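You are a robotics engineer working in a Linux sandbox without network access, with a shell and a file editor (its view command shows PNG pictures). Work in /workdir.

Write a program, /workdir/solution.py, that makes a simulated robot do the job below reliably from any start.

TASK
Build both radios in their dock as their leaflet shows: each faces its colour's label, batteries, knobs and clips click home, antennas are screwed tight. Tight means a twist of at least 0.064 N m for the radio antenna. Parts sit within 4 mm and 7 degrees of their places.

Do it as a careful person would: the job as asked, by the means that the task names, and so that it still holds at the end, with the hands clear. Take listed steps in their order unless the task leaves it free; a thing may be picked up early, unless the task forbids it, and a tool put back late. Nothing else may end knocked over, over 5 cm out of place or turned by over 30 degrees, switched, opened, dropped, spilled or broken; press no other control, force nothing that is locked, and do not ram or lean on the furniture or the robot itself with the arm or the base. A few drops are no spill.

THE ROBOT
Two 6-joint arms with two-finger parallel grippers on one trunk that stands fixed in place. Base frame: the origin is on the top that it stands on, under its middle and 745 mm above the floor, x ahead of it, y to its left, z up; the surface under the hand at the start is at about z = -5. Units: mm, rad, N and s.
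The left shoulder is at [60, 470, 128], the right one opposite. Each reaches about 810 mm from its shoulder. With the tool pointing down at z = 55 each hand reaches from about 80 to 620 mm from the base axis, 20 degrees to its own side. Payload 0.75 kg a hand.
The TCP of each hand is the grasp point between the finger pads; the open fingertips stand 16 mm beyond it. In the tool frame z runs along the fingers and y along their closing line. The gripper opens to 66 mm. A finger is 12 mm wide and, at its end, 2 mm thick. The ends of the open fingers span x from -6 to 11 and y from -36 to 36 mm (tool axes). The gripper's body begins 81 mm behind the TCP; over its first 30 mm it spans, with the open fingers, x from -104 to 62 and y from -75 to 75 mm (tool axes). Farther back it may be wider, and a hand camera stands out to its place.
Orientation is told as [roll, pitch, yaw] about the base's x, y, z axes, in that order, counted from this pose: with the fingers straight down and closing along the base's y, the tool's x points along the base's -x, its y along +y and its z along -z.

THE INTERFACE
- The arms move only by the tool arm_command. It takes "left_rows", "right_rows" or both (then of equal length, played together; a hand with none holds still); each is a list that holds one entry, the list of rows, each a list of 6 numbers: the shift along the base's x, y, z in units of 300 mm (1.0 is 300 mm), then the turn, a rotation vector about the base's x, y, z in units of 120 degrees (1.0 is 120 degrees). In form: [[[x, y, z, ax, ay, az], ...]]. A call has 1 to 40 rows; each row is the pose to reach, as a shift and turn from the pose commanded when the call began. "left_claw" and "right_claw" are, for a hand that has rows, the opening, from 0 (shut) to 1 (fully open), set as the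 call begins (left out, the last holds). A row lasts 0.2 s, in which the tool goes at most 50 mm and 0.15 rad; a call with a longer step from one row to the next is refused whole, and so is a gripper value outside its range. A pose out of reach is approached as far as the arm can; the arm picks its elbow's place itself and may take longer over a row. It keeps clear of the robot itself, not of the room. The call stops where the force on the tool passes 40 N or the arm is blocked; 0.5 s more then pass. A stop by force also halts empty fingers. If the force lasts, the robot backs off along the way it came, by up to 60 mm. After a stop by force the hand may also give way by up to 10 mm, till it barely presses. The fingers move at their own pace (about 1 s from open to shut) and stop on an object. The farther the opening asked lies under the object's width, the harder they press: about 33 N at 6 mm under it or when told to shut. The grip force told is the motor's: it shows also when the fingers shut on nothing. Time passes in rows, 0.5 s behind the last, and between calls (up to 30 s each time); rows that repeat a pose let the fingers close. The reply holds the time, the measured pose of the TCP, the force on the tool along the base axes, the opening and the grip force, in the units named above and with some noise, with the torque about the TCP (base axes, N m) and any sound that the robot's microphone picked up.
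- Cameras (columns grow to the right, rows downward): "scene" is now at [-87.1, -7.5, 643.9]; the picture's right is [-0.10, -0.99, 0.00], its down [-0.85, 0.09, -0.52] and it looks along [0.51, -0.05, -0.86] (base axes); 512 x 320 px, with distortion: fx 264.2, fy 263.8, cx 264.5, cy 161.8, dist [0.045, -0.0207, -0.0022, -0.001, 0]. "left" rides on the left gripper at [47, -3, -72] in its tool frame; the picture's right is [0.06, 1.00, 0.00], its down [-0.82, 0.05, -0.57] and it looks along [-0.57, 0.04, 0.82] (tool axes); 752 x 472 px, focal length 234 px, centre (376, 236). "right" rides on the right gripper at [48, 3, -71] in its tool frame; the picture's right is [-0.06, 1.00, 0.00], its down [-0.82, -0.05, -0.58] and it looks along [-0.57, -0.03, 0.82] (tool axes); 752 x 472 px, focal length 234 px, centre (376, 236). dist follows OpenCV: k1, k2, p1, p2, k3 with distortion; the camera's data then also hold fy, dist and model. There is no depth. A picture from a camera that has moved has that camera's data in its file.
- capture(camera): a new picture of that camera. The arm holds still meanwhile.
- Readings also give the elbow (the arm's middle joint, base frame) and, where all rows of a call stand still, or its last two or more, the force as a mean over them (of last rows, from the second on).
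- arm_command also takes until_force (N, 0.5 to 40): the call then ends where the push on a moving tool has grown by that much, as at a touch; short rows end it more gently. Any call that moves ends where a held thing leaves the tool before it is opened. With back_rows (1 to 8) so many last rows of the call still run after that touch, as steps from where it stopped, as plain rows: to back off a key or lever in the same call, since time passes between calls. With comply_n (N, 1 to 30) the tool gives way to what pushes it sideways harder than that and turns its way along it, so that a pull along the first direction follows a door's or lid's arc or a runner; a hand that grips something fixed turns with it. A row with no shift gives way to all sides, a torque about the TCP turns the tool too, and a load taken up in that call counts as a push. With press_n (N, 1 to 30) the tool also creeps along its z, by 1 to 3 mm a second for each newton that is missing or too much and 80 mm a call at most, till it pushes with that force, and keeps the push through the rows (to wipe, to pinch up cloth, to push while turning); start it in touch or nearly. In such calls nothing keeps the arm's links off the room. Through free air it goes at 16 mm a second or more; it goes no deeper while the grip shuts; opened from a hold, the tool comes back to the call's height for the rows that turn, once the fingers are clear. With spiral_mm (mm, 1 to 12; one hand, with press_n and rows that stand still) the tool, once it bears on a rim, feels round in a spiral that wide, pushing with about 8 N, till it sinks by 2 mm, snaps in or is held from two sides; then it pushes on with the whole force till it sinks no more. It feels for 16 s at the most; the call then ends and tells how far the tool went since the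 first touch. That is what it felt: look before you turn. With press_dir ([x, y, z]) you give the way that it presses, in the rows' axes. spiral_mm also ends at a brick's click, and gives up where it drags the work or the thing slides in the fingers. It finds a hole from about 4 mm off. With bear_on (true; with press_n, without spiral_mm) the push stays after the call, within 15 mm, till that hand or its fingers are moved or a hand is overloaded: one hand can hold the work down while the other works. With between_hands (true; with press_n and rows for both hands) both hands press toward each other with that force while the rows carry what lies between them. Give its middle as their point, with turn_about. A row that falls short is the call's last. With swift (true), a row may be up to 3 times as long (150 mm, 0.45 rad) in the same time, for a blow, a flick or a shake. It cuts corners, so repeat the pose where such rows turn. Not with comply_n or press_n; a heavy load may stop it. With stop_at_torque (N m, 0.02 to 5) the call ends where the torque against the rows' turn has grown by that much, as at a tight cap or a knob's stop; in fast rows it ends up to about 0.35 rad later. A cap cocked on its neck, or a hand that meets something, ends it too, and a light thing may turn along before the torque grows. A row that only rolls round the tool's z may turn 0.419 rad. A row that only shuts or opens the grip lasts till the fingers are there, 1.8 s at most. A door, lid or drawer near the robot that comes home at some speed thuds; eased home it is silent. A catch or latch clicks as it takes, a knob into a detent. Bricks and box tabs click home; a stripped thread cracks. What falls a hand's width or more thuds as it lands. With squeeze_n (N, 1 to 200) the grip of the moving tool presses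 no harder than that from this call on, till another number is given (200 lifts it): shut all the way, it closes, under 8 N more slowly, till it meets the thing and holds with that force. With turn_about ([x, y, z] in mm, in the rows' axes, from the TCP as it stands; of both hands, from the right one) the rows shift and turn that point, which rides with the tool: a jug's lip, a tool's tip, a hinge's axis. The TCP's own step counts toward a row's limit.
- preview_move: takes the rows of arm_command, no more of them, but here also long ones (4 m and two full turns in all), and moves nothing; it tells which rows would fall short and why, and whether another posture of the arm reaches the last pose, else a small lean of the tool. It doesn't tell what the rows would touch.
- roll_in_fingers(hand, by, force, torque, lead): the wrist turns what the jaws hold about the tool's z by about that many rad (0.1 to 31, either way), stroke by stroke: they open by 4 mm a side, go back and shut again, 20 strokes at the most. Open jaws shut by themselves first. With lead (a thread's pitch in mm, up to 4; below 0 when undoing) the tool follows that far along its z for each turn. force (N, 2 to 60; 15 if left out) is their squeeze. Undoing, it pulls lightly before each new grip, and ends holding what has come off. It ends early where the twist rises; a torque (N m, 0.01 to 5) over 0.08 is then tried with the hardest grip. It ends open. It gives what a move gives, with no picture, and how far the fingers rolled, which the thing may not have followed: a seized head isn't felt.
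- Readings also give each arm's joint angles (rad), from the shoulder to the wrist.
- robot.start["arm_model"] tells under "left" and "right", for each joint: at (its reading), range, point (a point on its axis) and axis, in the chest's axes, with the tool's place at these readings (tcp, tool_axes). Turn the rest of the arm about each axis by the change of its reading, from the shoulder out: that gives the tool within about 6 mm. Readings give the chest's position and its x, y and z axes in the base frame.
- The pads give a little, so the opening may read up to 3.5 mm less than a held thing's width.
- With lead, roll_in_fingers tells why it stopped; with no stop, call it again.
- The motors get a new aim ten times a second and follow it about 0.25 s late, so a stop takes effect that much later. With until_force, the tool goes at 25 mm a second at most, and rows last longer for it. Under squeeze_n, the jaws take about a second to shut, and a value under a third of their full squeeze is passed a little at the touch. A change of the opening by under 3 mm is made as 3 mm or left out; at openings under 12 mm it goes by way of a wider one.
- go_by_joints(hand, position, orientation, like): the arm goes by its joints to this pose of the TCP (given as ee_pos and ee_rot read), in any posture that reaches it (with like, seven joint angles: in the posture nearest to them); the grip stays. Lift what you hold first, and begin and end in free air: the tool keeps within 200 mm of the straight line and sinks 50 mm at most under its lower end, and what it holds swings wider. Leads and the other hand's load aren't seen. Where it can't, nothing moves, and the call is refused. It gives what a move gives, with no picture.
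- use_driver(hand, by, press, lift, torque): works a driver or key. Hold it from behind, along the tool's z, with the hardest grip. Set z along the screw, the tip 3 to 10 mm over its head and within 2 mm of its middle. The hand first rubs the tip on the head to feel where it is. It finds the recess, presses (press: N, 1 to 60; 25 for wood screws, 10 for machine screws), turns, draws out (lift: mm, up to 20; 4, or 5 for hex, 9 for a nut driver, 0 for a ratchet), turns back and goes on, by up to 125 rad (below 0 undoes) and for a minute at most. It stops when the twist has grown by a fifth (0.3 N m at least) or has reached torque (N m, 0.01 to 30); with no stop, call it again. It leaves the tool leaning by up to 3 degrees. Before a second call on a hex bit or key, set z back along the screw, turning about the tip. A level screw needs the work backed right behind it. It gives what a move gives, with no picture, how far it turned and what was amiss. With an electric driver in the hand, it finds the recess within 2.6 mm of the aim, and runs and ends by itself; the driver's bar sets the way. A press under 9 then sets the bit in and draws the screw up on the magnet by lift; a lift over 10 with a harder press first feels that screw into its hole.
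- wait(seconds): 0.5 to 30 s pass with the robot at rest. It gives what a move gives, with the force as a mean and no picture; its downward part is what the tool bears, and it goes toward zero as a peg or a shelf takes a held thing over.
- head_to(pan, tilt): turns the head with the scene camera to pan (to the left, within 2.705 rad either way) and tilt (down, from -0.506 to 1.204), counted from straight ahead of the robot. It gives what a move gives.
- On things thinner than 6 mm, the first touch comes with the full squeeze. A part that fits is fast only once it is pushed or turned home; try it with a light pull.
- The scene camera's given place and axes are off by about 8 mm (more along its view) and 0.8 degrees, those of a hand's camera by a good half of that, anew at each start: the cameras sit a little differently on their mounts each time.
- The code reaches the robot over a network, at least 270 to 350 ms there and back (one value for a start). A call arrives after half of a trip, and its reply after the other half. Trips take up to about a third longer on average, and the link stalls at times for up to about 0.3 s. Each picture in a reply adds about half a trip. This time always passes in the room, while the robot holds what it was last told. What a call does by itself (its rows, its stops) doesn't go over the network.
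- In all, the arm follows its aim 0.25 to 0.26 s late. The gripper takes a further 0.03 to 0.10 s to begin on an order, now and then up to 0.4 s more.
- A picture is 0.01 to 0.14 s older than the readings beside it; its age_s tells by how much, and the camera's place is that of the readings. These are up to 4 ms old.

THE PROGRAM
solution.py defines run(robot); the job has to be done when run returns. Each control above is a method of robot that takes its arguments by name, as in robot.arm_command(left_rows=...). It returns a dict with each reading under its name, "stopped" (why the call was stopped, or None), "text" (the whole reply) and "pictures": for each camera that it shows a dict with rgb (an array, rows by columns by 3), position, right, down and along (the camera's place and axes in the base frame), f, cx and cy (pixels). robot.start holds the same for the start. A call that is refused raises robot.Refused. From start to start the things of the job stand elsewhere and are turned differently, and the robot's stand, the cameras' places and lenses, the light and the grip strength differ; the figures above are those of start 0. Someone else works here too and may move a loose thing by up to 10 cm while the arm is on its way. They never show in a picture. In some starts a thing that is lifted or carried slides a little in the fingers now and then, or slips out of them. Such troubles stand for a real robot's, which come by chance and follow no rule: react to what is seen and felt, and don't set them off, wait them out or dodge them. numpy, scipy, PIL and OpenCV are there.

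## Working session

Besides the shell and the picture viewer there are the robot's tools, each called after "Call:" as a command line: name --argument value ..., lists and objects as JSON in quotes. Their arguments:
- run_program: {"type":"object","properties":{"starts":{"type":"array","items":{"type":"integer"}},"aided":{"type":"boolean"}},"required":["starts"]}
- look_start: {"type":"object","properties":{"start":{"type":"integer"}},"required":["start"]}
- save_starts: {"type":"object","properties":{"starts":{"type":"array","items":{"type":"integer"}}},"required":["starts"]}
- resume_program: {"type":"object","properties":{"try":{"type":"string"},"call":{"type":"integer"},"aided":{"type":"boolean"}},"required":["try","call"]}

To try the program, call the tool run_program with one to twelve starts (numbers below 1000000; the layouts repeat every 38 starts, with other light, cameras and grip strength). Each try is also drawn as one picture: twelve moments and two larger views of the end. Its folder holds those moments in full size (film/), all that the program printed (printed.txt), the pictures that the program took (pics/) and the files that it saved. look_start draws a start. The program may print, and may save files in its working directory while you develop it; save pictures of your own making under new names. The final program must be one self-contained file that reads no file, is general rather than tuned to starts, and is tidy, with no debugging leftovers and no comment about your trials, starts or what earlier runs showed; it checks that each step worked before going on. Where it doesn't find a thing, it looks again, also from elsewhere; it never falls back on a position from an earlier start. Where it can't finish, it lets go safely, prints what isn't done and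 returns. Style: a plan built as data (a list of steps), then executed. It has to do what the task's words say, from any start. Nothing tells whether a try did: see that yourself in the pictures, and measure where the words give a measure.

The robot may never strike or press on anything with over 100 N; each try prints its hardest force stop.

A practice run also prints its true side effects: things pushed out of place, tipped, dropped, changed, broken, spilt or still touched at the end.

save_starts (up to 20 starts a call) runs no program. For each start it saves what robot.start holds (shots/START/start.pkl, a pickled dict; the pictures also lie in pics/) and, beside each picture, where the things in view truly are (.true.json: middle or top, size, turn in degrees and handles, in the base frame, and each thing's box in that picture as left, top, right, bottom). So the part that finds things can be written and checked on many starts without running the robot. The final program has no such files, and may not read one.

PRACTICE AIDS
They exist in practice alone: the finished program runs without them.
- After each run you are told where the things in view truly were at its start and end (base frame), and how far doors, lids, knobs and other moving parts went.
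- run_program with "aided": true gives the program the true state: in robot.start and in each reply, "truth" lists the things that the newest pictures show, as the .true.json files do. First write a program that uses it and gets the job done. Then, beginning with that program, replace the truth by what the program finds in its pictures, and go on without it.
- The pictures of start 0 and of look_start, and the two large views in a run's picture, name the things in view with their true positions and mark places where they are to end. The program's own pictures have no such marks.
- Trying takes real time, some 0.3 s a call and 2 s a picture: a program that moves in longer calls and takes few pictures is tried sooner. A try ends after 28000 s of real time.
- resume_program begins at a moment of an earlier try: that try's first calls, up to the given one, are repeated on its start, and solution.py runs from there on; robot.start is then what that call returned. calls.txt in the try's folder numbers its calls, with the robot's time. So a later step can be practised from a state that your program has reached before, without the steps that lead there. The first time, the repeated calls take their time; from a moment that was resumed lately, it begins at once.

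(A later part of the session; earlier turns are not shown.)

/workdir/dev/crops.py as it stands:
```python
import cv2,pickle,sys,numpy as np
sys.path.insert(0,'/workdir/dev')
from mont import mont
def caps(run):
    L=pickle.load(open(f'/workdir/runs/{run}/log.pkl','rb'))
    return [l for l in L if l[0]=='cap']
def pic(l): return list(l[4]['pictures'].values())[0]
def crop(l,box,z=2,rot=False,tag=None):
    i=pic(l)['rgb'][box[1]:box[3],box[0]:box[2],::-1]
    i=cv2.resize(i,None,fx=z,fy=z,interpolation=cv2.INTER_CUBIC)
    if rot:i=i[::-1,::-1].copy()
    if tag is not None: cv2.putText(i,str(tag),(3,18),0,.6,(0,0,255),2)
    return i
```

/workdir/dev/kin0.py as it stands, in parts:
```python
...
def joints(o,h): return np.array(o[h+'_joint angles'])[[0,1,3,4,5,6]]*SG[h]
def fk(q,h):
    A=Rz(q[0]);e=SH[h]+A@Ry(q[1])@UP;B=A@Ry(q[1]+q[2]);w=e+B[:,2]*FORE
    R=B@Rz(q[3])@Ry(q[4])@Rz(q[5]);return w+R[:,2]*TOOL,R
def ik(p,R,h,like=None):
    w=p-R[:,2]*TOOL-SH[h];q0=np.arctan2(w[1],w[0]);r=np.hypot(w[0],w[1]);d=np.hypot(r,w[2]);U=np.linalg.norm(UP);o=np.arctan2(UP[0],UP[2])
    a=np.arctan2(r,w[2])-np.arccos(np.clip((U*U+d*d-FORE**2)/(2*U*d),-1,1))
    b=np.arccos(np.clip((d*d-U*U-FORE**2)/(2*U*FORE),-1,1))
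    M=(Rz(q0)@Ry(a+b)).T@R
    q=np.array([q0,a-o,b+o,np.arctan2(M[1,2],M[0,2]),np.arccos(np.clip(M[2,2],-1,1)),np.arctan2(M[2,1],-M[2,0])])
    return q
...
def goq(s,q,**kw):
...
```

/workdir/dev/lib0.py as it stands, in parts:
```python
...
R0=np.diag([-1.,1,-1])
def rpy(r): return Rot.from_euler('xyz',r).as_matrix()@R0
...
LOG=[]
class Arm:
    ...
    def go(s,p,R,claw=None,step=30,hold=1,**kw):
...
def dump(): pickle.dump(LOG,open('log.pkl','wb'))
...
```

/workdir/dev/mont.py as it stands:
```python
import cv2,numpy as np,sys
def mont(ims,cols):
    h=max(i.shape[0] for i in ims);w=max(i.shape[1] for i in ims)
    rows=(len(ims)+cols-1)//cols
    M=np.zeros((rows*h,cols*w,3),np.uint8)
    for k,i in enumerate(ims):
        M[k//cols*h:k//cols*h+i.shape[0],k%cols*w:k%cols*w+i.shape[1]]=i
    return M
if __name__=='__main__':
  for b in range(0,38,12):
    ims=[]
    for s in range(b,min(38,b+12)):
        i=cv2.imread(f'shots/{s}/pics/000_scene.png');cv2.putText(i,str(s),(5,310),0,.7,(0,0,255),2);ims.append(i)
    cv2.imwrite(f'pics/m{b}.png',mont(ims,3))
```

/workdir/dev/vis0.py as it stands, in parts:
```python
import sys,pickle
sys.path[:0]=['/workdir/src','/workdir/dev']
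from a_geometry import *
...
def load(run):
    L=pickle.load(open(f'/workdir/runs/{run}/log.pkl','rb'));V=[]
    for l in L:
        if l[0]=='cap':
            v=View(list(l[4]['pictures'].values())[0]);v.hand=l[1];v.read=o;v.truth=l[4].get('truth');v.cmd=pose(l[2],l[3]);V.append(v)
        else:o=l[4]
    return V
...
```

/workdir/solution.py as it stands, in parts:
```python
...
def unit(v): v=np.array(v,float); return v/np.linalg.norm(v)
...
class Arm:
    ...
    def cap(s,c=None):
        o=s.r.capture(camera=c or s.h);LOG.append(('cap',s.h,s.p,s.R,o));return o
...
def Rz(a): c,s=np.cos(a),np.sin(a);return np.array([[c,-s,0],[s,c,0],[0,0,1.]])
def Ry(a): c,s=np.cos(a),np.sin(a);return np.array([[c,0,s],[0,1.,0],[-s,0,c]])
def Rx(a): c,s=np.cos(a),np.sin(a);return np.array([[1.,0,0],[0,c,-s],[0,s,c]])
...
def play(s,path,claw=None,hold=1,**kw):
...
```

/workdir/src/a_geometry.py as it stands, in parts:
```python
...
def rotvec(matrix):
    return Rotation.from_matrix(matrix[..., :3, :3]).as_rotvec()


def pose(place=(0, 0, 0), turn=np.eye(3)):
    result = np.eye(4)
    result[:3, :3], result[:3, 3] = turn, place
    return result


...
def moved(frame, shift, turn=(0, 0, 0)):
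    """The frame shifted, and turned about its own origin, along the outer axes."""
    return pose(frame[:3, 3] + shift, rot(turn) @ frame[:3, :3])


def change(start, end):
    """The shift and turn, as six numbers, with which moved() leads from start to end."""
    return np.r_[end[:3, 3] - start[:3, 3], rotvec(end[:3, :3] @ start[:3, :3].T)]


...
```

```bash
cd /workdir; cat > /tmp/t2.py <<'E'
import sys;sys.path.insert(0,'/workdir/dev')
from model0 import *
import kin0
from scipy.optimize import least_squares
def jac(q,h):
    T=pose(*kin0.fk(q,h));return np.array([change(T,pose(*kin0.fk(q+1e-5*e,h)))/1e-5 for e in np.eye(6)]).T
for st in (2,4,22):
  L=pickle.load(open(f'/workdir/runs/007_start{st}/log.pkl','rb'))
  for h in('right','left'):
    s0=L[0][4];C0=pose(s0[h+'_ee_pos'],kin0.rpy(s0[h+'_ee_rot']));fix=C0[:3,:3].T@kin0.R0
    G=[l for l in L if l[0]=='go' and l[1]==h]
    prev=C0;rows=[];play=np.zeros(6)
    for l in G:
        C=pose(l[2],l[3])
        path=[prev]+([pose(*p) for p in l[5]] if len(l)>5 else [moved(prev,*(change(prev,C)*k/8).reshape(2,3)) for k in range(1,9)])
        qs=np.array([kin0.ik(p[:3,3],p[:3,:3]@fix,h) for p in path]);prev=C
        for d in np.diff(qs,axis=0):play=np.clip(play+d/.008,-1,1)
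        o=l[4];q=kin0.ik(np.array(o[h+'_ee_pos']),kin0.rpy(o[h+'_ee_rot']),h);J=jac(q,h)
        rows.append((q-qs[-1],play,J,J.T@np.r_[np.array(o[h+'_wrist_force'])/1000,o[h+'_moment']],q))
    E=np.array([r[0] for r in rows]);S=np.array([r[1] for r in rows]);J=np.array([r[2] for r in rows]);Ji=np.linalg.inv(J);TQ=np.array([r[3] for r in rows])
    f=lambda x:((E-Ji[:,:,:3]@x[6:9])*1000+S*x[:6]+J[:,2]/300*x[9:15]).ravel()
    s=least_squares(f,np.zeros(15),loss='soft_l1');r=s.fun.reshape(-1,6)
    print(st,h,'dead',s.x[:6],'p0',s.x[6:9],'sag',s.x[10:14],'\n   res',r.std(0),'cart',(J@r[:,:,None]/1000)[:,:3,0].std(0))
    Ec=(E-Ji[:,:,:3]@s.x[6:9]);print('   kp',[np.polyfit(Ec[:,j],TQ[:,j],1).round(2).tolist() for j in range(6)])
    if st==2 and h=='right':
        for k in range(10,34):print(Ec[k]*1000,S[k],TQ[k])
E
python3 /tmp/t2.py
```

```text
2 right dead [ 0.59  8.22  6.81  9.37  2.31 -1.39] p0 [-6.56 -0.36  3.85] sag [ 12.31  11.28 -17.82  10.1 ] 
   res [ 15.47  42.99  73.47  32.62  54.85 149.31] cart [4.82 3.91 7.55]
   kp [[-0.03, -0.02], [-0.44, 0.15], [1.43, -0.44], [0.78, -0.01], [2.12, -0.34], [-0.0, 0.0]]
[-15.17  27.91   2.21   9.15  -1.16 -22.89] [-1.   -0.77 -1.    1.    1.   -1.  ] [ 0.21  1.33  1.    0.19  0.04 -0.01]
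[  0.28  29.92 -31.29 -16.8  -37.51 -33.11] [-1.  1. -1.  1.  1.  1.] [-0.    0.15 -0.99 -0.05 -2.36  0.05]
[  0.48  30.77   1.45 -12.73 -15.6  -31.28] [-1. -1.  1. -1. -1. -1.] [-1.3  -0.56 -2.82  0.11 -2.72 -0.05]
[  0.99  13.26   7.09 -13.21 -18.94 -39.2 ] [-1.  1.  1. -1. -1. -1.] [-0.73 -0.83 -1.79  0.19 -1.36 -0.01]
[ -3.82  -6.49  27.79 -20.06 -28.14 -40.76] [ 0.08  1.   -1.    0.44  1.   -1.  ] [ 0.46  0.85  2.23 -0.35  1.89  0.05]
[ -1.37  22.25  11.09 -13.64 -23.49 -41.82] [-1. -1.  1. -1. -1. -1.] [-0.93 -0.28 -2.61  0.17 -2.3   0.01]
[ -2.33 -12.47  41.29 -22.26 -39.33 -55.11] [-1.  1. -1.  1.  1.  1.] [ 0.94  0.67  2.02 -0.13  1.74  0.03]
[  4.02  26.83 -11.3  -20.22 -10.11 -30.64] [-1. -1.  1.  1. -1.  1.] [-1.07 -0.18 -2.39  0.1  -1.79  0.02]
[  4.17  12.96   4.14 -15.51 -17.   -30.01] [-1.    0.54  1.    0.64 -1.   -1.  ] [-0.87 -0.25 -2.09  0.2  -1.39  0.01]
[  3.6   25.24  10.69 -20.45 -24.01 -37.31] [-1. -1. -1.  1.  1.  1.] [-0.31  1.5   0.64 -0.47 -0.45 -0.03]
[  6.45  35.62   4.83 -20.1   -1.   -34.94] [ 1. -1. -1. -1. -1.  1.] [ 0.15  0.85  0.3   0.18 -0.13  0.01]
[  7.13  32.98  -4.56 -25.78   0.34 -30.12] [ 1.  -0.8  1.  -1.  -1.   1. ] [ 0.41  0.01 -2.23 -0.   -1.62  0.01]
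[  5.6   27.    11.91 -25.71  -9.62 -26.81] [ 1.   -0.56 -1.   -0.86  1.   -1.  ] [-0.29  1.18  0.8   0.05 -0.09  0.03]
[-16.47  14.8    0.14   7.03 -23.28 -53.79] [-1.   -1.    1.   -0.98 -1.   -1.  ] [ 0.72 -0.34 -1.59  0.13 -0.75 -0.06]
[-19.36  -1.45   8.49  12.32 -28.2  -59.18] [-1.  1.  1. -1. -1.  1.] [-0.15 -0.82 -1.07 -0.1  -0.1   0.04]
[-18.3   12.04  22.39   3.24 -36.45 -52.46] [-1. -1. -1.  1.  1. -1.] [ 0.1   0.76  0.63  0.04 -0.12 -0.04]
[ -2.63 -64.23  64.18  18.28 -38.49 274.3 ] [-1.  1. -1.  1.  1. -1.] [-0.18  0.34  0.84 -0.1   1.13  0.  ]
[ -2.   -35.99  54.14  11.46 -31.76 270.59] [-1. -1.  1.  1. -1.  1.] [ 0.46 -1.12 -2.96  0.05 -2.79  0.02]
[  1.27 -65.39  91.7   10.53 -51.85 276.55] [-1.  1. -1.  1.  1. -1.] [-0.35  1.49  1.84 -0.08  1.21  0.  ]
[ -2.4  -80.68 113.96  16.67 -62.2  276.98] [-1.  1. -1.  1.  1. -1.] [ 0.21 -0.67 -1.42  0.04 -1.43  0.02]
[ -1.52 -86.53 129.55  14.41 -75.98 274.03] [ 1.    1.   -1.   -0.66  1.    1.  ] [-0.09 -0.15 -0.4  -0.05 -0.5   0.03]
[ -2.13  -1.65  16.33  21.62 -47.6  280.52] [ 1.   -1.   -1.   -1.    1.   -0.17] [-0.13 -0.19  0.47 -0.02  0.98  0.02]
[ 28.63   5.76  42.57 -55.66  -9.28 290.71] [ 1. -1.  1.  1. -1.  1.] [ 0.02 -0.35 -2.23 -0.12 -1.39  0.02]
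[ 31.29   6.98  39.61 -57.15  -7.51 300.91] [ 1. -1.  1.  1. -1.  1.] [ 0.03 -0.41 -2.14 -0.17 -1.19 -0.02]
2 left dead [ 51.54   2.02   5.64 217.16  -7.01  53.24] p0 [ 38.07  -4.03 -33.33] sag [ -68.37   77.   -484.14  -18.95] 
   res [154.55  83.01 153.44 273.44 172.93 497.79] cart [27.74 27.76 29.6 ]
   kp [[-0.28, 0.04], [-0.81, 0.15], [-0.19, -0.06], [0.03, -0.01], [0.76, -0.14], [0.01, -0.0]]
4 right dead [ 1.91  8.93 -5.23  2.47  4.14  0.71] p0 [ 3.18  1.65 -3.57] sag [ 1.92 18.64 21.27 76.04] 
   res [ 3.7  15.04 40.2   5.41 23.27 11.7 ] cart [2.05 2.72 7.42]
   kp [[21.61, -0.18], [-6.83, 0.29], [4.35, -0.4], [2.46, -0.01], [-2.87, -0.32], [-0.18, 0.01]]
4 left dead [ 2.19 11.19  6.56  3.    3.93  1.8 ] p0 [-0.65  0.12  3.15] sag [10.8   6.64 10.75  6.09] 
   res [129.71  29.27  18.29  38.7   77.31 785.64] cart [20.42 38.14  2.97]
   kp [[0.1, 0.1], [1.41, 0.19], [27.21, -0.23], [-0.33, -0.04], [2.29, -0.07], [-0.01, 0.0]]
22 right dead [-0.03  9.73  5.15 -0.2  11.96 -8.87] p0 [ 3.63  2.74 -6.68] sag [-10.27  -6.82  12.56 144.31] 
   res [ 51.75  41.5   71.32  86.09  86.71 887.89] cart [ 6.67 12.39 10.37]
   kp [[0.08, -0.0], [-0.37, 0.13], [1.09, -0.3], [0.4, 0.0], [1.05, -0.26], [-0.02, 0.0]]
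22 left dead [ 2.59 10.42  9.33  3.11  4.98  2.5 ] p0 [-1.36  2.59  3.38] sag [ 12.8    5.97  14.85 -23.32] 
   res [ 2.26 10.84 20.89  3.39 11.1   5.68] cart [0.99 1.03 2.21]
   kp [[-15.53, -0.06], [-4.56, 0.28], [30.5, -0.37], [-5.36, -0.03], [-31.44, -0.31], [-0.09, 0.0]]
```

```bash
cd /workdir; cat > /tmp/t3.py <<'E'
import sys;sys.path.insert(0,'/workdir/dev')
from model0 import *
import kin0
np.set_printoptions(precision=1)
for st,h in ((2,'right'),(22,'left')):
  L=pickle.load(open(f'/workdir/runs/007_start{st}/log.pkl','rb'));t=0
  for l in [l for l in L if l[0]=='go' and l[1]==h][:32]:
    o=l[4];C=pose(l[2],l[3]);Rd=pose(o[h+'_ee_pos'],kin0.rpy(o[h+'_ee_rot']))
    ex=[x for x in o['text'].split('\n') if not x.startswith(('time','left_','right_','chest','head')) and 'allow' not in x]
    print(round(o['time_s']-t,1),len(l[5]) if len(l)>5 else '-',change(C,Rd)[:3],rotvec(inv(C)@Rd)*1000,kin0.joints(o,h),ex);t=o['time_s']
E
python3 /tmp/t3.py
```

```text
1.9 - [ 0.   0.9 -0.2] [ 4.  5. -0.] [ 0.3 -0.3  1.8 -0.   1.7  0.3] []
3.6 - [-2.7  0.5  0.2] [ 0. -3.  0.] [ 0.3 -0.3  1.6 -0.   1.9  0.3] []
2.7 9 [-1.3 -1.4 -2.7] [ 2.3  2.  15. ] [0.9 0.2 1.  0.4 1.9 0.1] []
1.6 - [ 0.1  2.6 -7.3] [-4.4 19.  15.1] [0.9 0.2 1.2 0.4 1.8 0. ] []
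1.9 - [-0.7 -0.2 -1.4] [ 0.7 -0.6  7.7] [0.9 0.3 1.  0.4 1.9 0.1] []
4.7 19 [-1.8  0.  -1.4] [  5.6 -32.1  -2.6] [ 1.3  0.7  0.3 -0.1  2.   2.8] []
1.6 - [ -0.2   2.8 -13. ] [  8.4 -58.2  -3.8] [ 1.3  0.6  0.7 -0.1  1.7  2.8] []
1.9 - [-1.4  0.5 -2.9] [  7.1 -36.7   1.8] [ 1.3  0.7  0.3 -0.1  2.   2.8] []
7.5 33 [-0.9  3.2 -6. ] [-31.7 -25.2  -4.9] [ 1.2 -0.1  1.6 -0.3  1.1 -1.6] []
1.6 - [-1.5  2.  -4.2] [-30.1 -24.9 -10.5] [ 1.2 -0.1  1.8 -0.3  1.  -1.6] []
1.8 - [-0.9  1.  -9.1] [-35.7 -20.4 -10.8] [ 1.2 -0.1  1.6 -0.3  1.1 -1.6] []
5.1 21 [ 1.6  9.6 -5.7] [  1.9 -54.6 -20.7] [0.9 0.8 0.4 0.5 2.2 0.2] []
1.7 - [ -2.4   2.8 -12.8] [  2.6  -0.8 -10.5] [0.9 0.7 0.7 0.4 2.  0.1] []
2.0 - [-3.5  1.8 -6. ] [  4.7 -14.4 -23.6] [0.9 0.7 0.7 0.4 2.  0. ] []
2.1 - [-2.2 -1.2 -2.4] [  8.7 -24.8 -17.1] [0.9 0.7 0.7 0.4 2.  0. ] []
2.0 - [ -2.1   1.5 -11.3] [  3.4  -7.7 -19.7] [ 0.9  0.6  0.9  0.4  1.9 -0. ] []
1.9 - [-2.7 -0.1 -3.3] [  7.7 -29.4 -27.8] [0.9 0.6 0.7 0.4 2.1 0. ] []
1.5 3 [-1.2  2.4 -6.7] [ 16.6 -11.2 -21.7] [0.8 0.3 1.3 0.5 1.7 0.1] []
1.7 - [-4.2  0.6 -4.7] [ 12.4 -15.2 -22.7] [0.8 0.3 1.4 0.5 1.5 0.1] []
1.8 - [ -2.2   1.3 -12.4] [ 16.4  -7.2 -18.5] [0.8 0.3 1.3 0.5 1.6 0.1] []
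2.1 6 [ -5.1   2.4 -12.7] [ 37.5  -4.4 -45.8] [ 1.4  0.3  1.2 -0.2  1.6  0.8] []
1.7 - [-4.3  2.5 -8.4] [ 32.6 -16.  -42.5] [ 1.4  0.3  1.4 -0.2  1.5  0.9] []
1.8 - [ -3.7   1.8 -10.7] [ 33.7 -15.3 -36.6] [ 1.4  0.3  1.2 -0.2  1.6  0.8] []
2.5 8 [-1.4  2.8  1.2] [ -2.2 -19.  -35.7] [ 1.2 -0.5  2.1 -0.2  1.  -0.2] []
1.7 - [-2.7  0.2  3.3] [ -1.3 -30.8 -33. ] [ 1.2 -0.5  2.2 -0.2  0.9 -0.2] []
1.8 - [-1.6  0.3 -5.4] [ -2.1 -12.4 -38.2] [ 1.2 -0.5  2.1 -0.2  1.  -0.2] []
4.0 17 [-10.6  -4.2  19.2] [ 31.2   5.6 271.4] [ 1.1  0.7  0.3 -0.1  2.  -2.3] ['right hand out of reach, approached as far as the arm can: row 15 (row 15: the arm is stretched; short by 3.0 mm and 0.035 rad)']
1.7 - [-8.9 -2.2  7. ] [ 11.1 -10.3 271.6] [ 1.1  0.6  0.6 -0.1  1.8 -2.3] []
2.1 - [-11.3  -3.3  12. ] [ 18.1   0.2 273.8] [ 1.1  0.6  0.6 -0.1  1.8 -2.3] []
2.1 - [-10.5  -3.6  14.8] [ 23.7   0.4 275.4] [ 1.   0.7  0.5 -0.   1.9 -2.3] []
2.0 - [-10.   -3.   13.4] [ 24.6   4.6 271.3] [ 1.   0.7  0.5 -0.   1.9 -2.3] []
1.7 - [-12.2  -5.2  -9.7] [ 28.9   1.1 274.3] [ 1.   0.7  0.3 -0.   2.  -2.3] ['right hand out of reach, approached as far as the arm can: row 1 (row 1: the arm is stretched; short by 7.0 mm and 0.0 rad)']
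5.8 - [2.5 1.5 2.2] [ 9.  1. -0.] [-0.3 -0.3  1.7 -0.   1.7 -0.3] []
169.2 - [-1.2  2.5  1.8] [10. -2.  0.] [-0.3 -0.3  1.6 -0.   1.9 -0.3] []
4.2 16 [-0.4 -0.7 -7.4] [-5.4  9.1 13.1] [-1.3  0.8  0.3  0.3  2.  -0.8] []
1.7 - [  0.9   0.6 -12.5] [-17.5  14.1  13.2] [-1.3  0.7  0.7  0.2  1.8 -0.8] []
1.9 - [-0.1  1.3 -5.5] [5.  1.3 6.4] [-1.3  0.9  0.3  0.3  2.1 -0.8] ['left hand out of reach, approached as far as the arm can: row 2 (row 2: the arm is stretched; short by 4.0 mm and 0.0 rad)']
4.6 19 [ -0.1  -0.9 -17.4] [ 50.1 -19.6  20.9] [-1.4  0.8  0.6  0.7  1.9  1.7] []
1.8 - [  0.8   1.1 -17.5] [ 52.9 -13.9  25.9] [-1.4  0.7  0.8  0.6  1.7  1.6] []
1.9 - [-1.5  2.1 -6.1] [ 30.3 -18.8  10.9] [-1.4  0.7  0.6  0.7  1.8  1.7] []
8.2 37 [ 0.   0.2 -6.1] [ -4.9 -30.9   4.6] [-0.8 -0.3  2.  -0.8  0.8 -1.7] []
1.7 - [-1.2  2.3  0.5] [ 11.2 -20.1  -0.5] [-0.8 -0.3  2.1 -0.9  0.7 -1.6] []
1.8 - [ -0.2   1.5 -12.7] [ -2.8 -35.3 -14.1] [-0.8 -0.3  2.  -0.8  0.8 -1.7] []
1.9 5 [-1.2  1.5 -6.6] [  2.2 -22.4  -3.6] [-1.   0.4  1.1 -0.3  1.4 -2.3] []
1.7 - [ 0.8  1.4 -7.7] [  5.2 -29.3 -10. ] [-1.   0.4  1.2 -0.3  1.2 -2.3] []
2.0 - [-2.2  0.9 -8.4] [  0.5 -33.5   3.9] [-1.   0.4  1.2 -0.3  1.2 -2.3] []
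2.1 - [  0.3   0.5 -15.4] [ -4.2 -41.   -4.8] [-1.   0.4  1.2 -0.3  1.2 -2.4] []
2.1 - [  1.7   1.2 -14.9] [ -7.4 -40.5 -10.7] [-1.   0.3  1.3 -0.3  1.1 -2.4] []
1.8 - [  0.7   1.  -17.6] [ -9.5 -41.5 -12.5] [-1.   0.3  1.2 -0.3  1.3 -2.4] []
4.9 20 [-0.7  1.8 -5.3] [14.5  4.  -3.5] [-1.2  0.4  0.9  0.2  1.8 -0.2] []
1.8 - [  0.    0.  -13.1] [10.  22.8 11.8] [-1.2  0.4  1.1  0.2  1.6 -0.2] []
1.9 - [-1.8  2.3 -5.3] [18.7  4.2  1.6] [-1.2  0.4  0.9  0.2  1.8 -0.2] []
1.8 5 [-1.2 -1.2 -6.9] [-2.6  9.4  3.2] [-1.2 -0.2  1.8 -0.   1.1 -0.6] []
1.8 - [-2.   1.5 -2.7] [ 3.3 -0.6 -2.8] [-1.2 -0.2  1.9 -0.   0.9 -0.6] []
1.8 - [ -1.3   0.9 -12. ] [-4.6 14.5 -1.1] [-1.2 -0.2  1.8 -0.   1.1 -0.6] []
2.4 7 [-0.4 -1.  -4.5] [24.4  3.6 -8. ] [-0.8 -0.3  1.9 -0.2  1.1  0.7] []
1.8 - [-1.8  1.2 -0. ] [22.6  3.  -1.8] [-0.8 -0.3  2.  -0.3  1.   0.7] []
1.8 - [-1.5  1.7 -9.8] [34.4 14.3 -5.3] [-0.8 -0.3  1.9 -0.3  1.1  0.7] []
3.6 13 [-1.7  2.6 -4.4] [ 33.4 -19.6   3.5] [-1.3  0.1  1.5  0.5  1.4  1.6] []
1.6 - [-1.3  2.3  0.4] [ 24.4 -18.6   7.3] [-1.3  0.1  1.6  0.6  1.3  1.5] []
2.0 - [-1.9  2.9 -1.4] [ 31.  -14.5   9.2] [-1.3  0.1  1.6  0.6  1.2  1.5] []
2.0 - [-0.9  3.9 -2.9] [ 30.9 -12.5  12.2] [-1.3  0.1  1.6  0.6  1.2  1.5] []
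2.0 - [-3.   4.8 -5.5] [ 39.  -15.9   9.9] [-1.3  0.1  1.6  0.5  1.2  1.5] []
1.9 - [-2.   2.1 -6.3] [ 34.  -13.1  14.4] [-1.3  0.1  1.5  0.5  1.3  1.5] []
```

```bash
cd /workdir; cat > dev/mk0.sh <<'E'
cat /workdir/dev/lib0.py; grep -v "^from lib0" /workdir/dev/kin0.py; cat
E
sh dev/mk0.sh > solution.py <<'E'
def run(robot):
    A=Arm(robot,'right');A.R=R0
    LOG.append(('start','left',0,0,robot.start))
    try:
        A.go([330,-150,220],R0,claw=1,hold=0)
        for k in range(4):A.go(A.p,A.R,hold=0)
        for k in range(2):LOG.append(('go','right',A.p,A.R,robot.wait(seconds=5)))
        q=ik(A.p,A.R,'right')
        for d in [1]*10+[-1]*16+[1]*10:
            q=q+d*.005*np.array([1,1,-1,1,1,1]);goq(A,q,hold=0)
        for ax in np.eye(3):
            for d in [1]*10+[-1]*12:
                A.go(A.p+ax*d*2,A.R,hold=0)
        for hold in (0,2,8):
          for d in (60,-60):
            A.go(A.p+[0,0,d],A.R,hold=hold)
            A.go(A.p,A.R,hold=0)
    finally: dump()
E
```

```text
(no output)
```

Call:
run_program --starts '[2]' --aided true

```text
start 2: the program ran to its end; ended at 150 s after 121 calls; force stops 0; side effects: none; picture: runs/008_start2/film.png
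truly, at the start (base frame, mm): yellow radio body middle [289.0, 203.0, 61.0], turned -27.0 degrees; blue radio body middle [155.0, -353.0, 61.0], turned 8.0 degrees; battery pack middle [215.0, 166.0, 10.0], turned 59.0 degrees; grey channel knob middle [345.0, 349.0, 9.0], turned 141.0 degrees; red volume knob middle [191.0, 296.0, 1.0], turned 44.0 degrees; belt clip middle [315.0, 276.0, 6.0], turned 90.0 degrees; radio antenna middle [382.0, 318.0, 45.0], turned -95.0 degrees; battery pack middle [240.0, -175.0, 10.0], turned -31.0 degrees; grey channel knob middle [196.0, -29.0, 9.0], turned -127.0 degrees; red volume knob middle [373.0, -319.0, 11.0], turned -33.0 degrees; belt clip middle [404.0, -183.0, 4.0], turned 159.0 degrees; radio antenna middle [322.0, -370.0, 45.0], turned -95.0 degrees; radio leaflet middle [558.0, -287.0, 125.0], turned -93.0 degrees; sauce pump leaflet middle [614.0, 177.0, 125.0], turned -95.0 degrees
truly, at the end (base frame, mm): yellow radio body middle [289.0, 203.0, 61.0], turned -27.0 degrees; blue radio body middle [155.0, -353.0, 61.0], turned 8.0 degrees; battery pack middle [215.0, 166.0, 10.0], turned 59.0 degrees; grey channel knob middle [345.0, 349.0, 9.0], turned 141.0 degrees; red volume knob middle [191.0, 296.0, 1.0], turned 44.0 degrees; belt clip middle [315.0, 276.0, 6.0], turned 90.0 degrees; radio antenna middle [382.0, 318.0, 45.0], turned -95.0 degrees; battery pack middle [240.0, -175.0, 10.0], turned -31.0 degrees; grey channel knob middle [196.0, -29.0, 9.0], turned -127.0 degrees; red volume knob middle [373.0, -319.0, 11.0], turned -33.0 degrees; belt clip middle [404.0, -183.0, 4.0], turned 159.0 degrees; radio antenna middle [322.0, -370.0, 45.0], turned -95.0 degrees; twin radio dock middle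 [282.0, -20.0, 23.0], turned -95.0 degrees; white parts board middle [292.0, -21.0, 28.0], turned -95.0 degrees; radio leaflet middle [558.0, -287.0, 125.0], turned -93.0 degrees; sauce pump leaflet middle [614.0, 177.0, 125.0], turned -95.0 degrees
```

```bash
cd /workdir; cat > dev/plot.py <<'E'
import cv2,numpy as np
COL=[(0,0,220),(0,150,0),(220,0,0),(0,160,200),(200,0,200),(120,120,0),(0,0,0)]
def plot(Y,title='',w=1500,h=170,x=None):
    Y=np.array(Y,float).reshape(len(Y),-1);im=np.full((h,w,3),255,np.uint8);lo,hi=Y.min(),Y.max();x=np.arange(len(Y)) if x is None else np.array(x)
    fx=lambda v:int(50+(v-x.min())/(np.ptp(x)+1e-9)*(w-60));fy=lambda v:int(h-10-(v-lo)/(hi-lo+1e-9)*(h-20))
    st=10**np.floor(np.log10((hi-lo)/2+1e-9));st*=5 if (hi-lo)/st>15 else 2 if (hi-lo)/st>7 else 1
    for v in np.arange(np.ceil(lo/st)*st,hi,st):cv2.line(im,(50,fy(v)),(w,fy(v)),(215,)*3);cv2.putText(im,'%.3g'%v,(2,fy(v)+4),0,.4,(0,0,0))
    for k in range(Y.shape[1]):
        p=np.array([(fx(a),fy(b)) for a,b in zip(x,Y[:,k])]);cv2.polylines(im,[p],False,COL[k],1,cv2.LINE_AA)
        for a in p:cv2.circle(im,tuple(map(int,a)),2,COL[k],-1)
    cv2.putText(im,title,(55,14),0,.5,(0,0,0));return im
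E
cat > /tmp/t3.py <<'E'
import sys;sys.path.insert(0,'/workdir/dev')
from model0 import *
from plot import plot
import kin0
def jac(q,h):
    T=pose(*kin0.fk(q,h));return np.array([change(T,pose(*kin0.fk(q+1e-5*e,h)))/1e-5 for e in np.eye(6)]).T
h='right'
L=pickle.load(open(f'/workdir/runs/008_start2/log.pkl','rb'))[1:]
QC=np.array([kin0.ik(l[2],l[3],h) for l in L]);Q=np.array([kin0.ik(np.array(l[4][h+'_ee_pos']),kin0.rpy(l[4][h+'_ee_rot']),h) for l in L])
TQ=np.array([jac(q,h).T@np.r_[np.array(l[4][h+'_wrist_force'])/1000,l[4][h+'_moment']] for q,l in zip(Q,L)])
cv2.imwrite('/workdir/pics/a.png',np.vstack([plot(np.c_[np.clip(QC[:,j]-QC[0,j],-.08,.08)*300,(Q-QC)[:,j]*1000,TQ[:,j]*10],f'joint {j}: red cmd*.3, green err, blue tq*10') for j in range(6)]+[plot([l[4][h+'_ee_pos']-l[2] for l in L],'xyz err')]))
E
python3 /tmp/t3.py
```

```text
(no output)
```

View /workdir/pics/a.png

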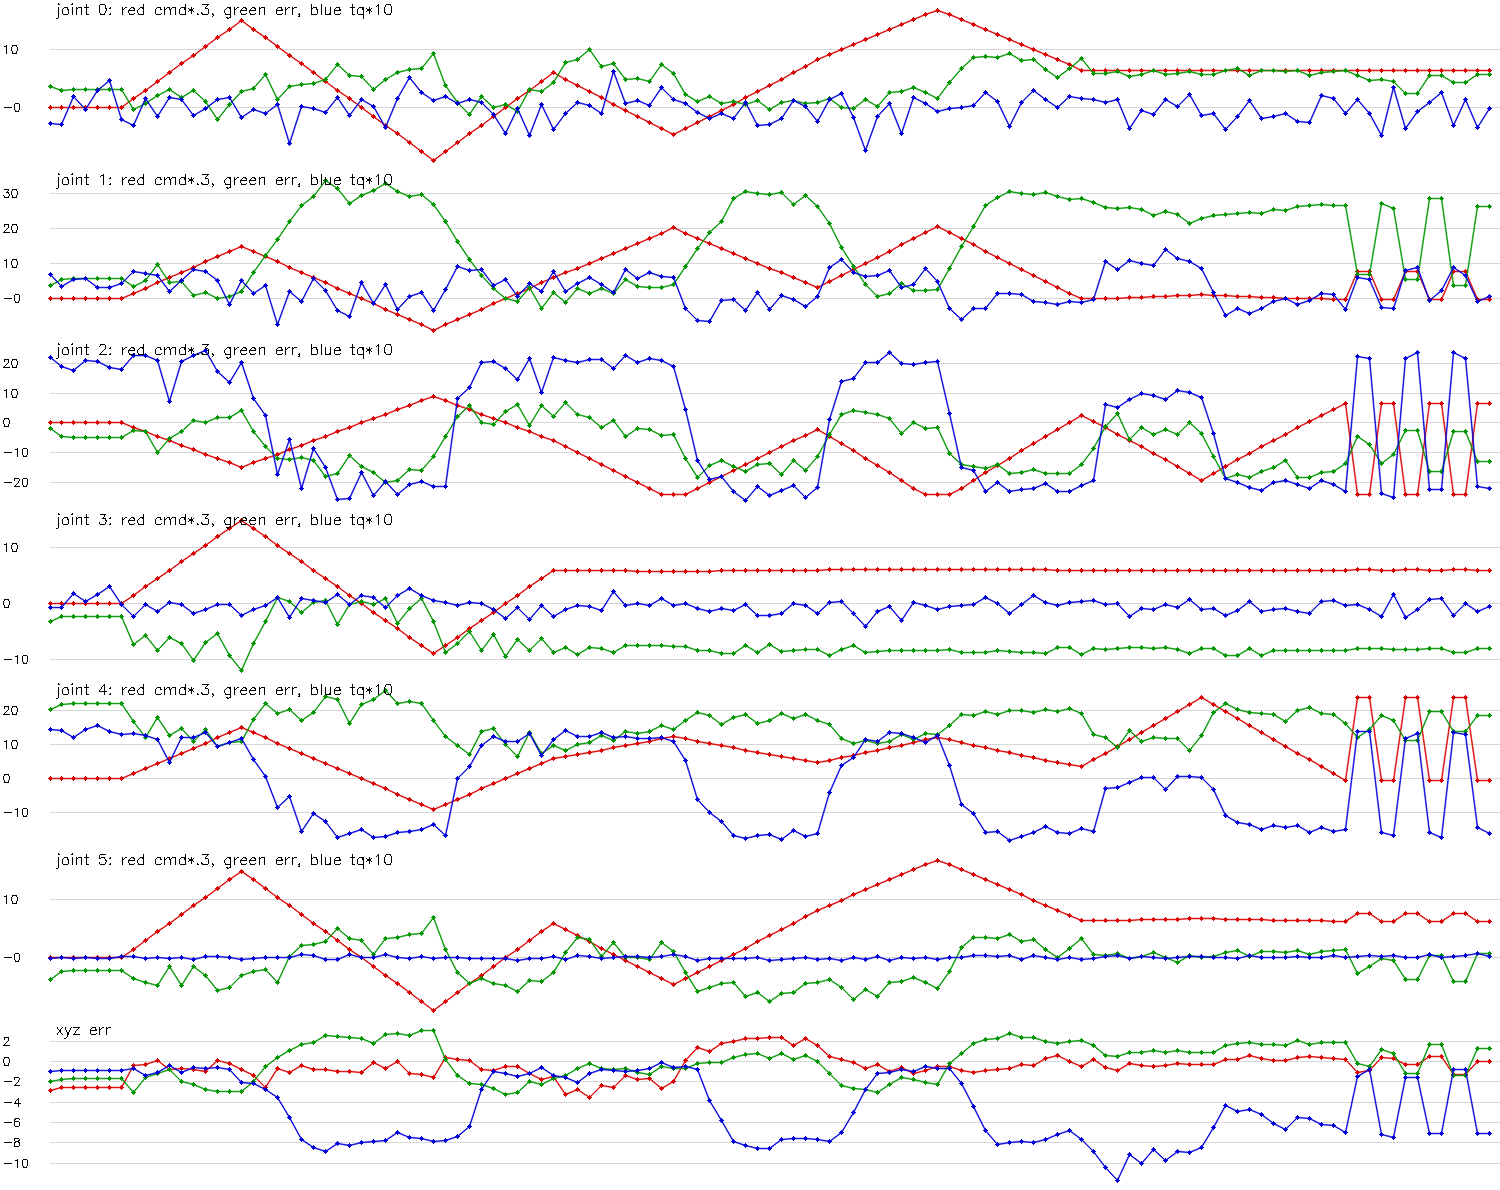

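```bash
cd /workdir; sh dev/mk0.sh > solution.py <<'E'
def run(robot):
    A=Arm(robot,'right');A.R=R0
    LOG.append(('start','left',0,0,robot.start))
    try:
        A.go([330,-150,220],R0,claw=1,hold=0)
        q=ik(A.p,A.R,'right');s=np.array([1,1,-1,1,1,1])
        for rep in range(2):
            goq(A,q-.06*s,hold=0)
            for k in range(40):goq(A,q+.001*k*s,hold=0)
        for rep in range(8):
            goq(A,q-.06*s,hold=0);goq(A,q,hold=0)
        for rep in range(8):
            goq(A,q-.06*s,hold=0);play(A,[fk(q-d*s,'right') for d in (.03,.02,.014,.01,.008,.006,.004,.003,.002,.001,0)],hold=0)
    finally: dump()
E
sed -i 's/008_start2/009_start2/; s/plot(np.c_\[np.clip(QC\[:,j\]-QC\[0,j\],-.08,.08)\*300,(Q-QC)\[:,j\]\*1000,TQ\[:,j\]\*10\]/plot((Q-QC)[(abs(QC[:,0]-QC[0,0]+.06)>1e-4),j]*1000/; s/for l in L\],.xyz/for l,qc in zip(L,QC) if abs(qc[0]-QC[0,0]+.06)>1e-4],'"'"'xyz/' /tmp/t3.py
```

```text
(no output)
```

Call:
run_program --starts '[2]' --aided true

```text
start 2: the program ran to its end; ended at 145 s after 115 calls; force stops 0; side effects: none; picture: runs/009_start2/film.png
truly, at the start (base frame, mm): yellow radio body middle [289.0, 203.0, 61.0], turned -27.0 degrees; blue radio body middle [155.0, -353.0, 61.0], turned 8.0 degrees; battery pack middle [215.0, 166.0, 10.0], turned 59.0 degrees; grey channel knob middle [345.0, 349.0, 9.0], turned 141.0 degrees; red volume knob middle [191.0, 296.0, 1.0], turned 44.0 degrees; belt clip middle [315.0, 276.0, 6.0], turned 90.0 degrees; radio antenna middle [382.0, 318.0, 45.0], turned -95.0 degrees; battery pack middle [240.0, -175.0, 10.0], turned -31.0 degrees; grey channel knob middle [196.0, -29.0, 9.0], turned -127.0 degrees; red volume knob middle [373.0, -319.0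, 11.0], turned -33.0 degrees; belt clip middle [404.0, -183.0, 4.0], turned 159.0 degrees; radio antenna middle [322.0, -370.0, 45.0], turned -95.0 degrees; radio leaflet middle [558.0, -287.0, 125.0], turned -93.0 degrees; sauce pump leaflet middle [614.0, 177.0, 125.0], turned -95.0 degrees
truly, at the end (base frame, mm): yellow radio body middle [289.0, 203.0, 61.0], turned -27.0 degrees; blue radio body middle [155.0, -353.0, 61.0], turned 8.0 degrees; battery pack middle [215.0, 166.0, 10.0], turned 59.0 degrees; grey channel knob middle [345.0, 349.0, 9.0], turned 141.0 degrees; red volume knob middle [191.0, 296.0, 1.0], turned 44.0 degrees; belt clip middle [315.0, 276.0, 6.0], turned 90.0 degrees; radio antenna middle [382.0, 318.0, 45.0], turned -95.0 degrees; battery pack middle [240.0, -175.0, 10.0], turned -31.0 degrees; grey channel knob middle [196.0, -29.0, 9.0], turned -127.0 degrees; red volume knob middle [373.0, -319.0, 11.0], turned -33.0 degrees; belt clip middle [404.0, -183.0, 4.0], turned 159.0 degrees; radio antenna middle [322.0, -370.0, 45.0], turned -95.0 degrees; twin radio dock middle [282.0, -20.0, 23.0], turned -95.0 degrees; white parts board middle [292.0, -21.0, 28.0], turned -95.0 degrees; radio leaflet middle [558.0, -287.0, 125.0], turned -93.0 degrees; sauce pump leaflet middle [614.0, 177.0, 125.0], turned -95.0 degrees
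```

```bash
cd /workdir; python3 /tmp/t3.py
```

```text
(no output)
```

View /workdir/pics/a.png

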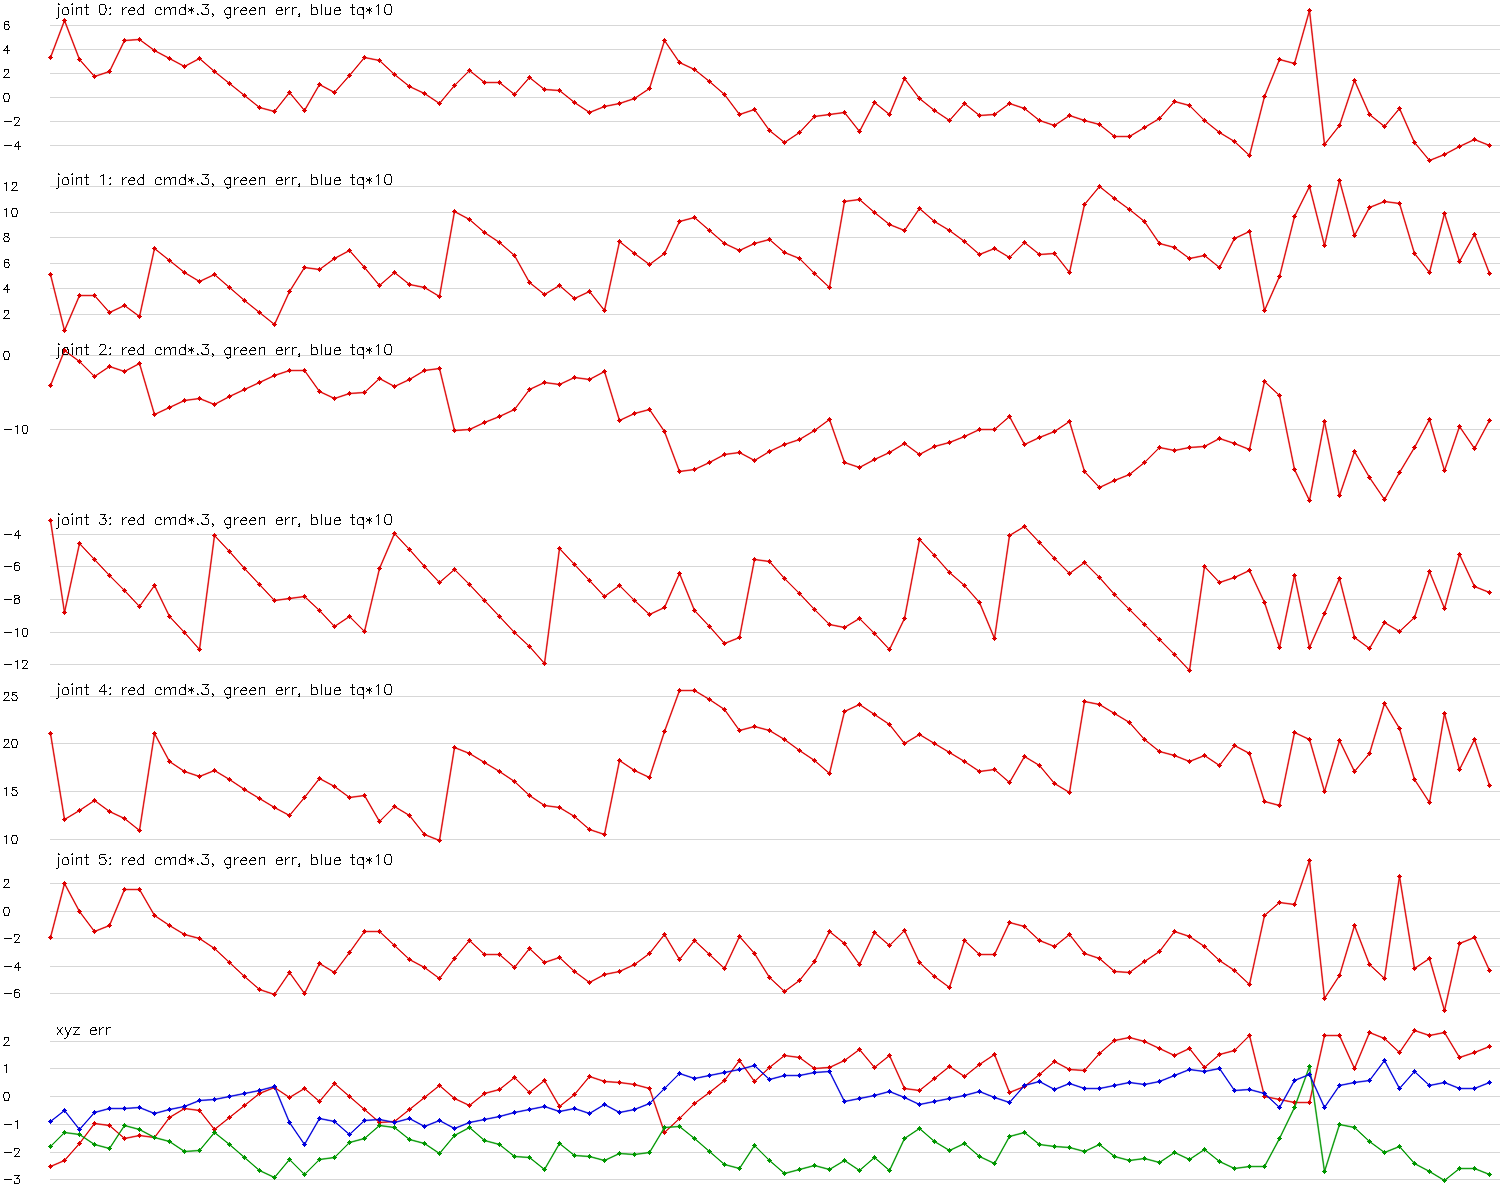

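```bash
cd /workdir; cp /tmp/vt2.pkl /tmp/cal*.pkl dev/
sh dev/mk0.sh > solution.py <<'E'
def run(robot):
    R=Arm(robot,'right');R.R=R0;L=Arm(robot,'left');L.R=R0
    LOG.append(('start','left',0,0,robot.start))
    try:
        L.go([300,400,280],R0,claw=1)
        Rm=Rz(100*D)@Ry(35*D)@R0
        goq(R,ik(np.array([60,-180,200.]),Rm,'right'),claw=1)
        R.go([60,-180,75],Rm)
        for c in (1,.75,.5,.25,0):
            R.go(R.p,R.R,claw=c,hold=4);R.cap()
        R.go([100,-180,220],Rm,claw=1)
        Rh=Rz(72*D)@Ry(-70*D)@R0
        goq(R,ik(np.array([190,-20,180.]),Rh,'right'))
        eye=np.array([200,-20,400.]);at=np.array([165,-100,210.])
        z=unit(at-eye);x=unit(np.cross([0,1,0],z));C=np.c_[x,np.cross(z,x),z]
        RL=Rot.from_matrix(C@L.cR.T).as_matrix();q=ik(eye-RL@L.cp,RL,'left');q[5]=np.clip(q[5],-3,3);print(q)
        goq(L,q)
        for c in (1,0):
          for a in (0,30,60,90,120,150,-150,-120,-90,-60,-30):
            q=ik(R.p,Rh,'right');q[5]+=a*D;goq(R,q,claw=c,hold=3);L.cap()
        R.cap('scene')
    finally: dump()
E
```

```text
(no output)
```

Call:
run_program --starts '[2]' --aided true

```text
start 2: the program ran to its end; ended at 88 s after 69 calls; force stops 0; side effects: none; picture: runs/010_start2/film.png
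truly, at the start (base frame, mm): yellow radio body middle [289.0, 203.0, 61.0], turned -27.0 degrees; blue radio body middle [155.0, -353.0, 61.0], turned 8.0 degrees; battery pack middle [215.0, 166.0, 10.0], turned 59.0 degrees; grey channel knob middle [345.0, 349.0, 9.0], turned 141.0 degrees; red volume knob middle [191.0, 296.0, 1.0], turned 44.0 degrees; belt clip middle [315.0, 276.0, 6.0], turned 90.0 degrees; radio antenna middle [382.0, 318.0, 45.0], turned -95.0 degrees; battery pack middle [240.0, -175.0, 10.0], turned -31.0 degrees; grey channel knob middle [196.0, -29.0, 9.0], turned -127.0 degrees; red volume knob middle [373.0, -319.0, 11.0], turned -33.0 degrees; belt clip middle [404.0, -183.0, 4.0], turned 159.0 degrees; radio antenna middle [322.0, -370.0, 45.0], turned -95.0 degrees; radio leaflet middle [558.0, -287.0, 125.0], turned -93.0 degrees; sauce pump leaflet middle [614.0, 177.0, 125.0], turned -95.0 degrees
truly, at the end (base frame, mm): yellow radio body middle [289.0, 203.0, 61.0], turned -27.0 degrees; blue radio body middle [155.0, -353.0, 61.0], turned 8.0 degrees; battery pack middle [215.0, 166.0, 10.0], turned 59.0 degrees; grey channel knob middle [345.0, 349.0, 9.0], turned 141.0 degrees; red volume knob middle [191.0, 296.0, 1.0], turned 44.0 degrees; belt clip middle [315.0, 276.0, 6.0], turned 90.0 degrees; radio antenna middle [382.0, 318.0, 45.0], turned -95.0 degrees; battery pack middle [240.0, -175.0, 10.0], turned -31.0 degrees; grey channel knob middle [196.0, -29.0, 9.0], turned -127.0 degrees; red volume knob middle [373.0, -319.0, 11.0], turned -33.0 degrees; belt clip middle [404.0, -183.0, 4.0], turned 159.0 degrees; radio antenna middle [322.0, -370.0, 45.0], turned -95.0 degrees; twin radio dock middle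 [282.0, -20.0, 23.0], turned -95.0 degrees; white parts board middle [292.0, -21.0, 28.0], turned -95.0 degrees
[-1.1826387   0.08451256  1.46381487 -0.64383987  0.74898112 -2.51069785]
```

```bash
cd /workdir; python3 - <<'E'
import sys;sys.path.insert(0,'/workdir/dev')
from crops import *
C=caps('010_start2')
cv2.imwrite('/workdir/pics/a.png',mont([crop(C[k],(0,0,752,472),1,False,k) for k in (0,3,5,8,16,27)],2))
E
```

```text
(no output)
```

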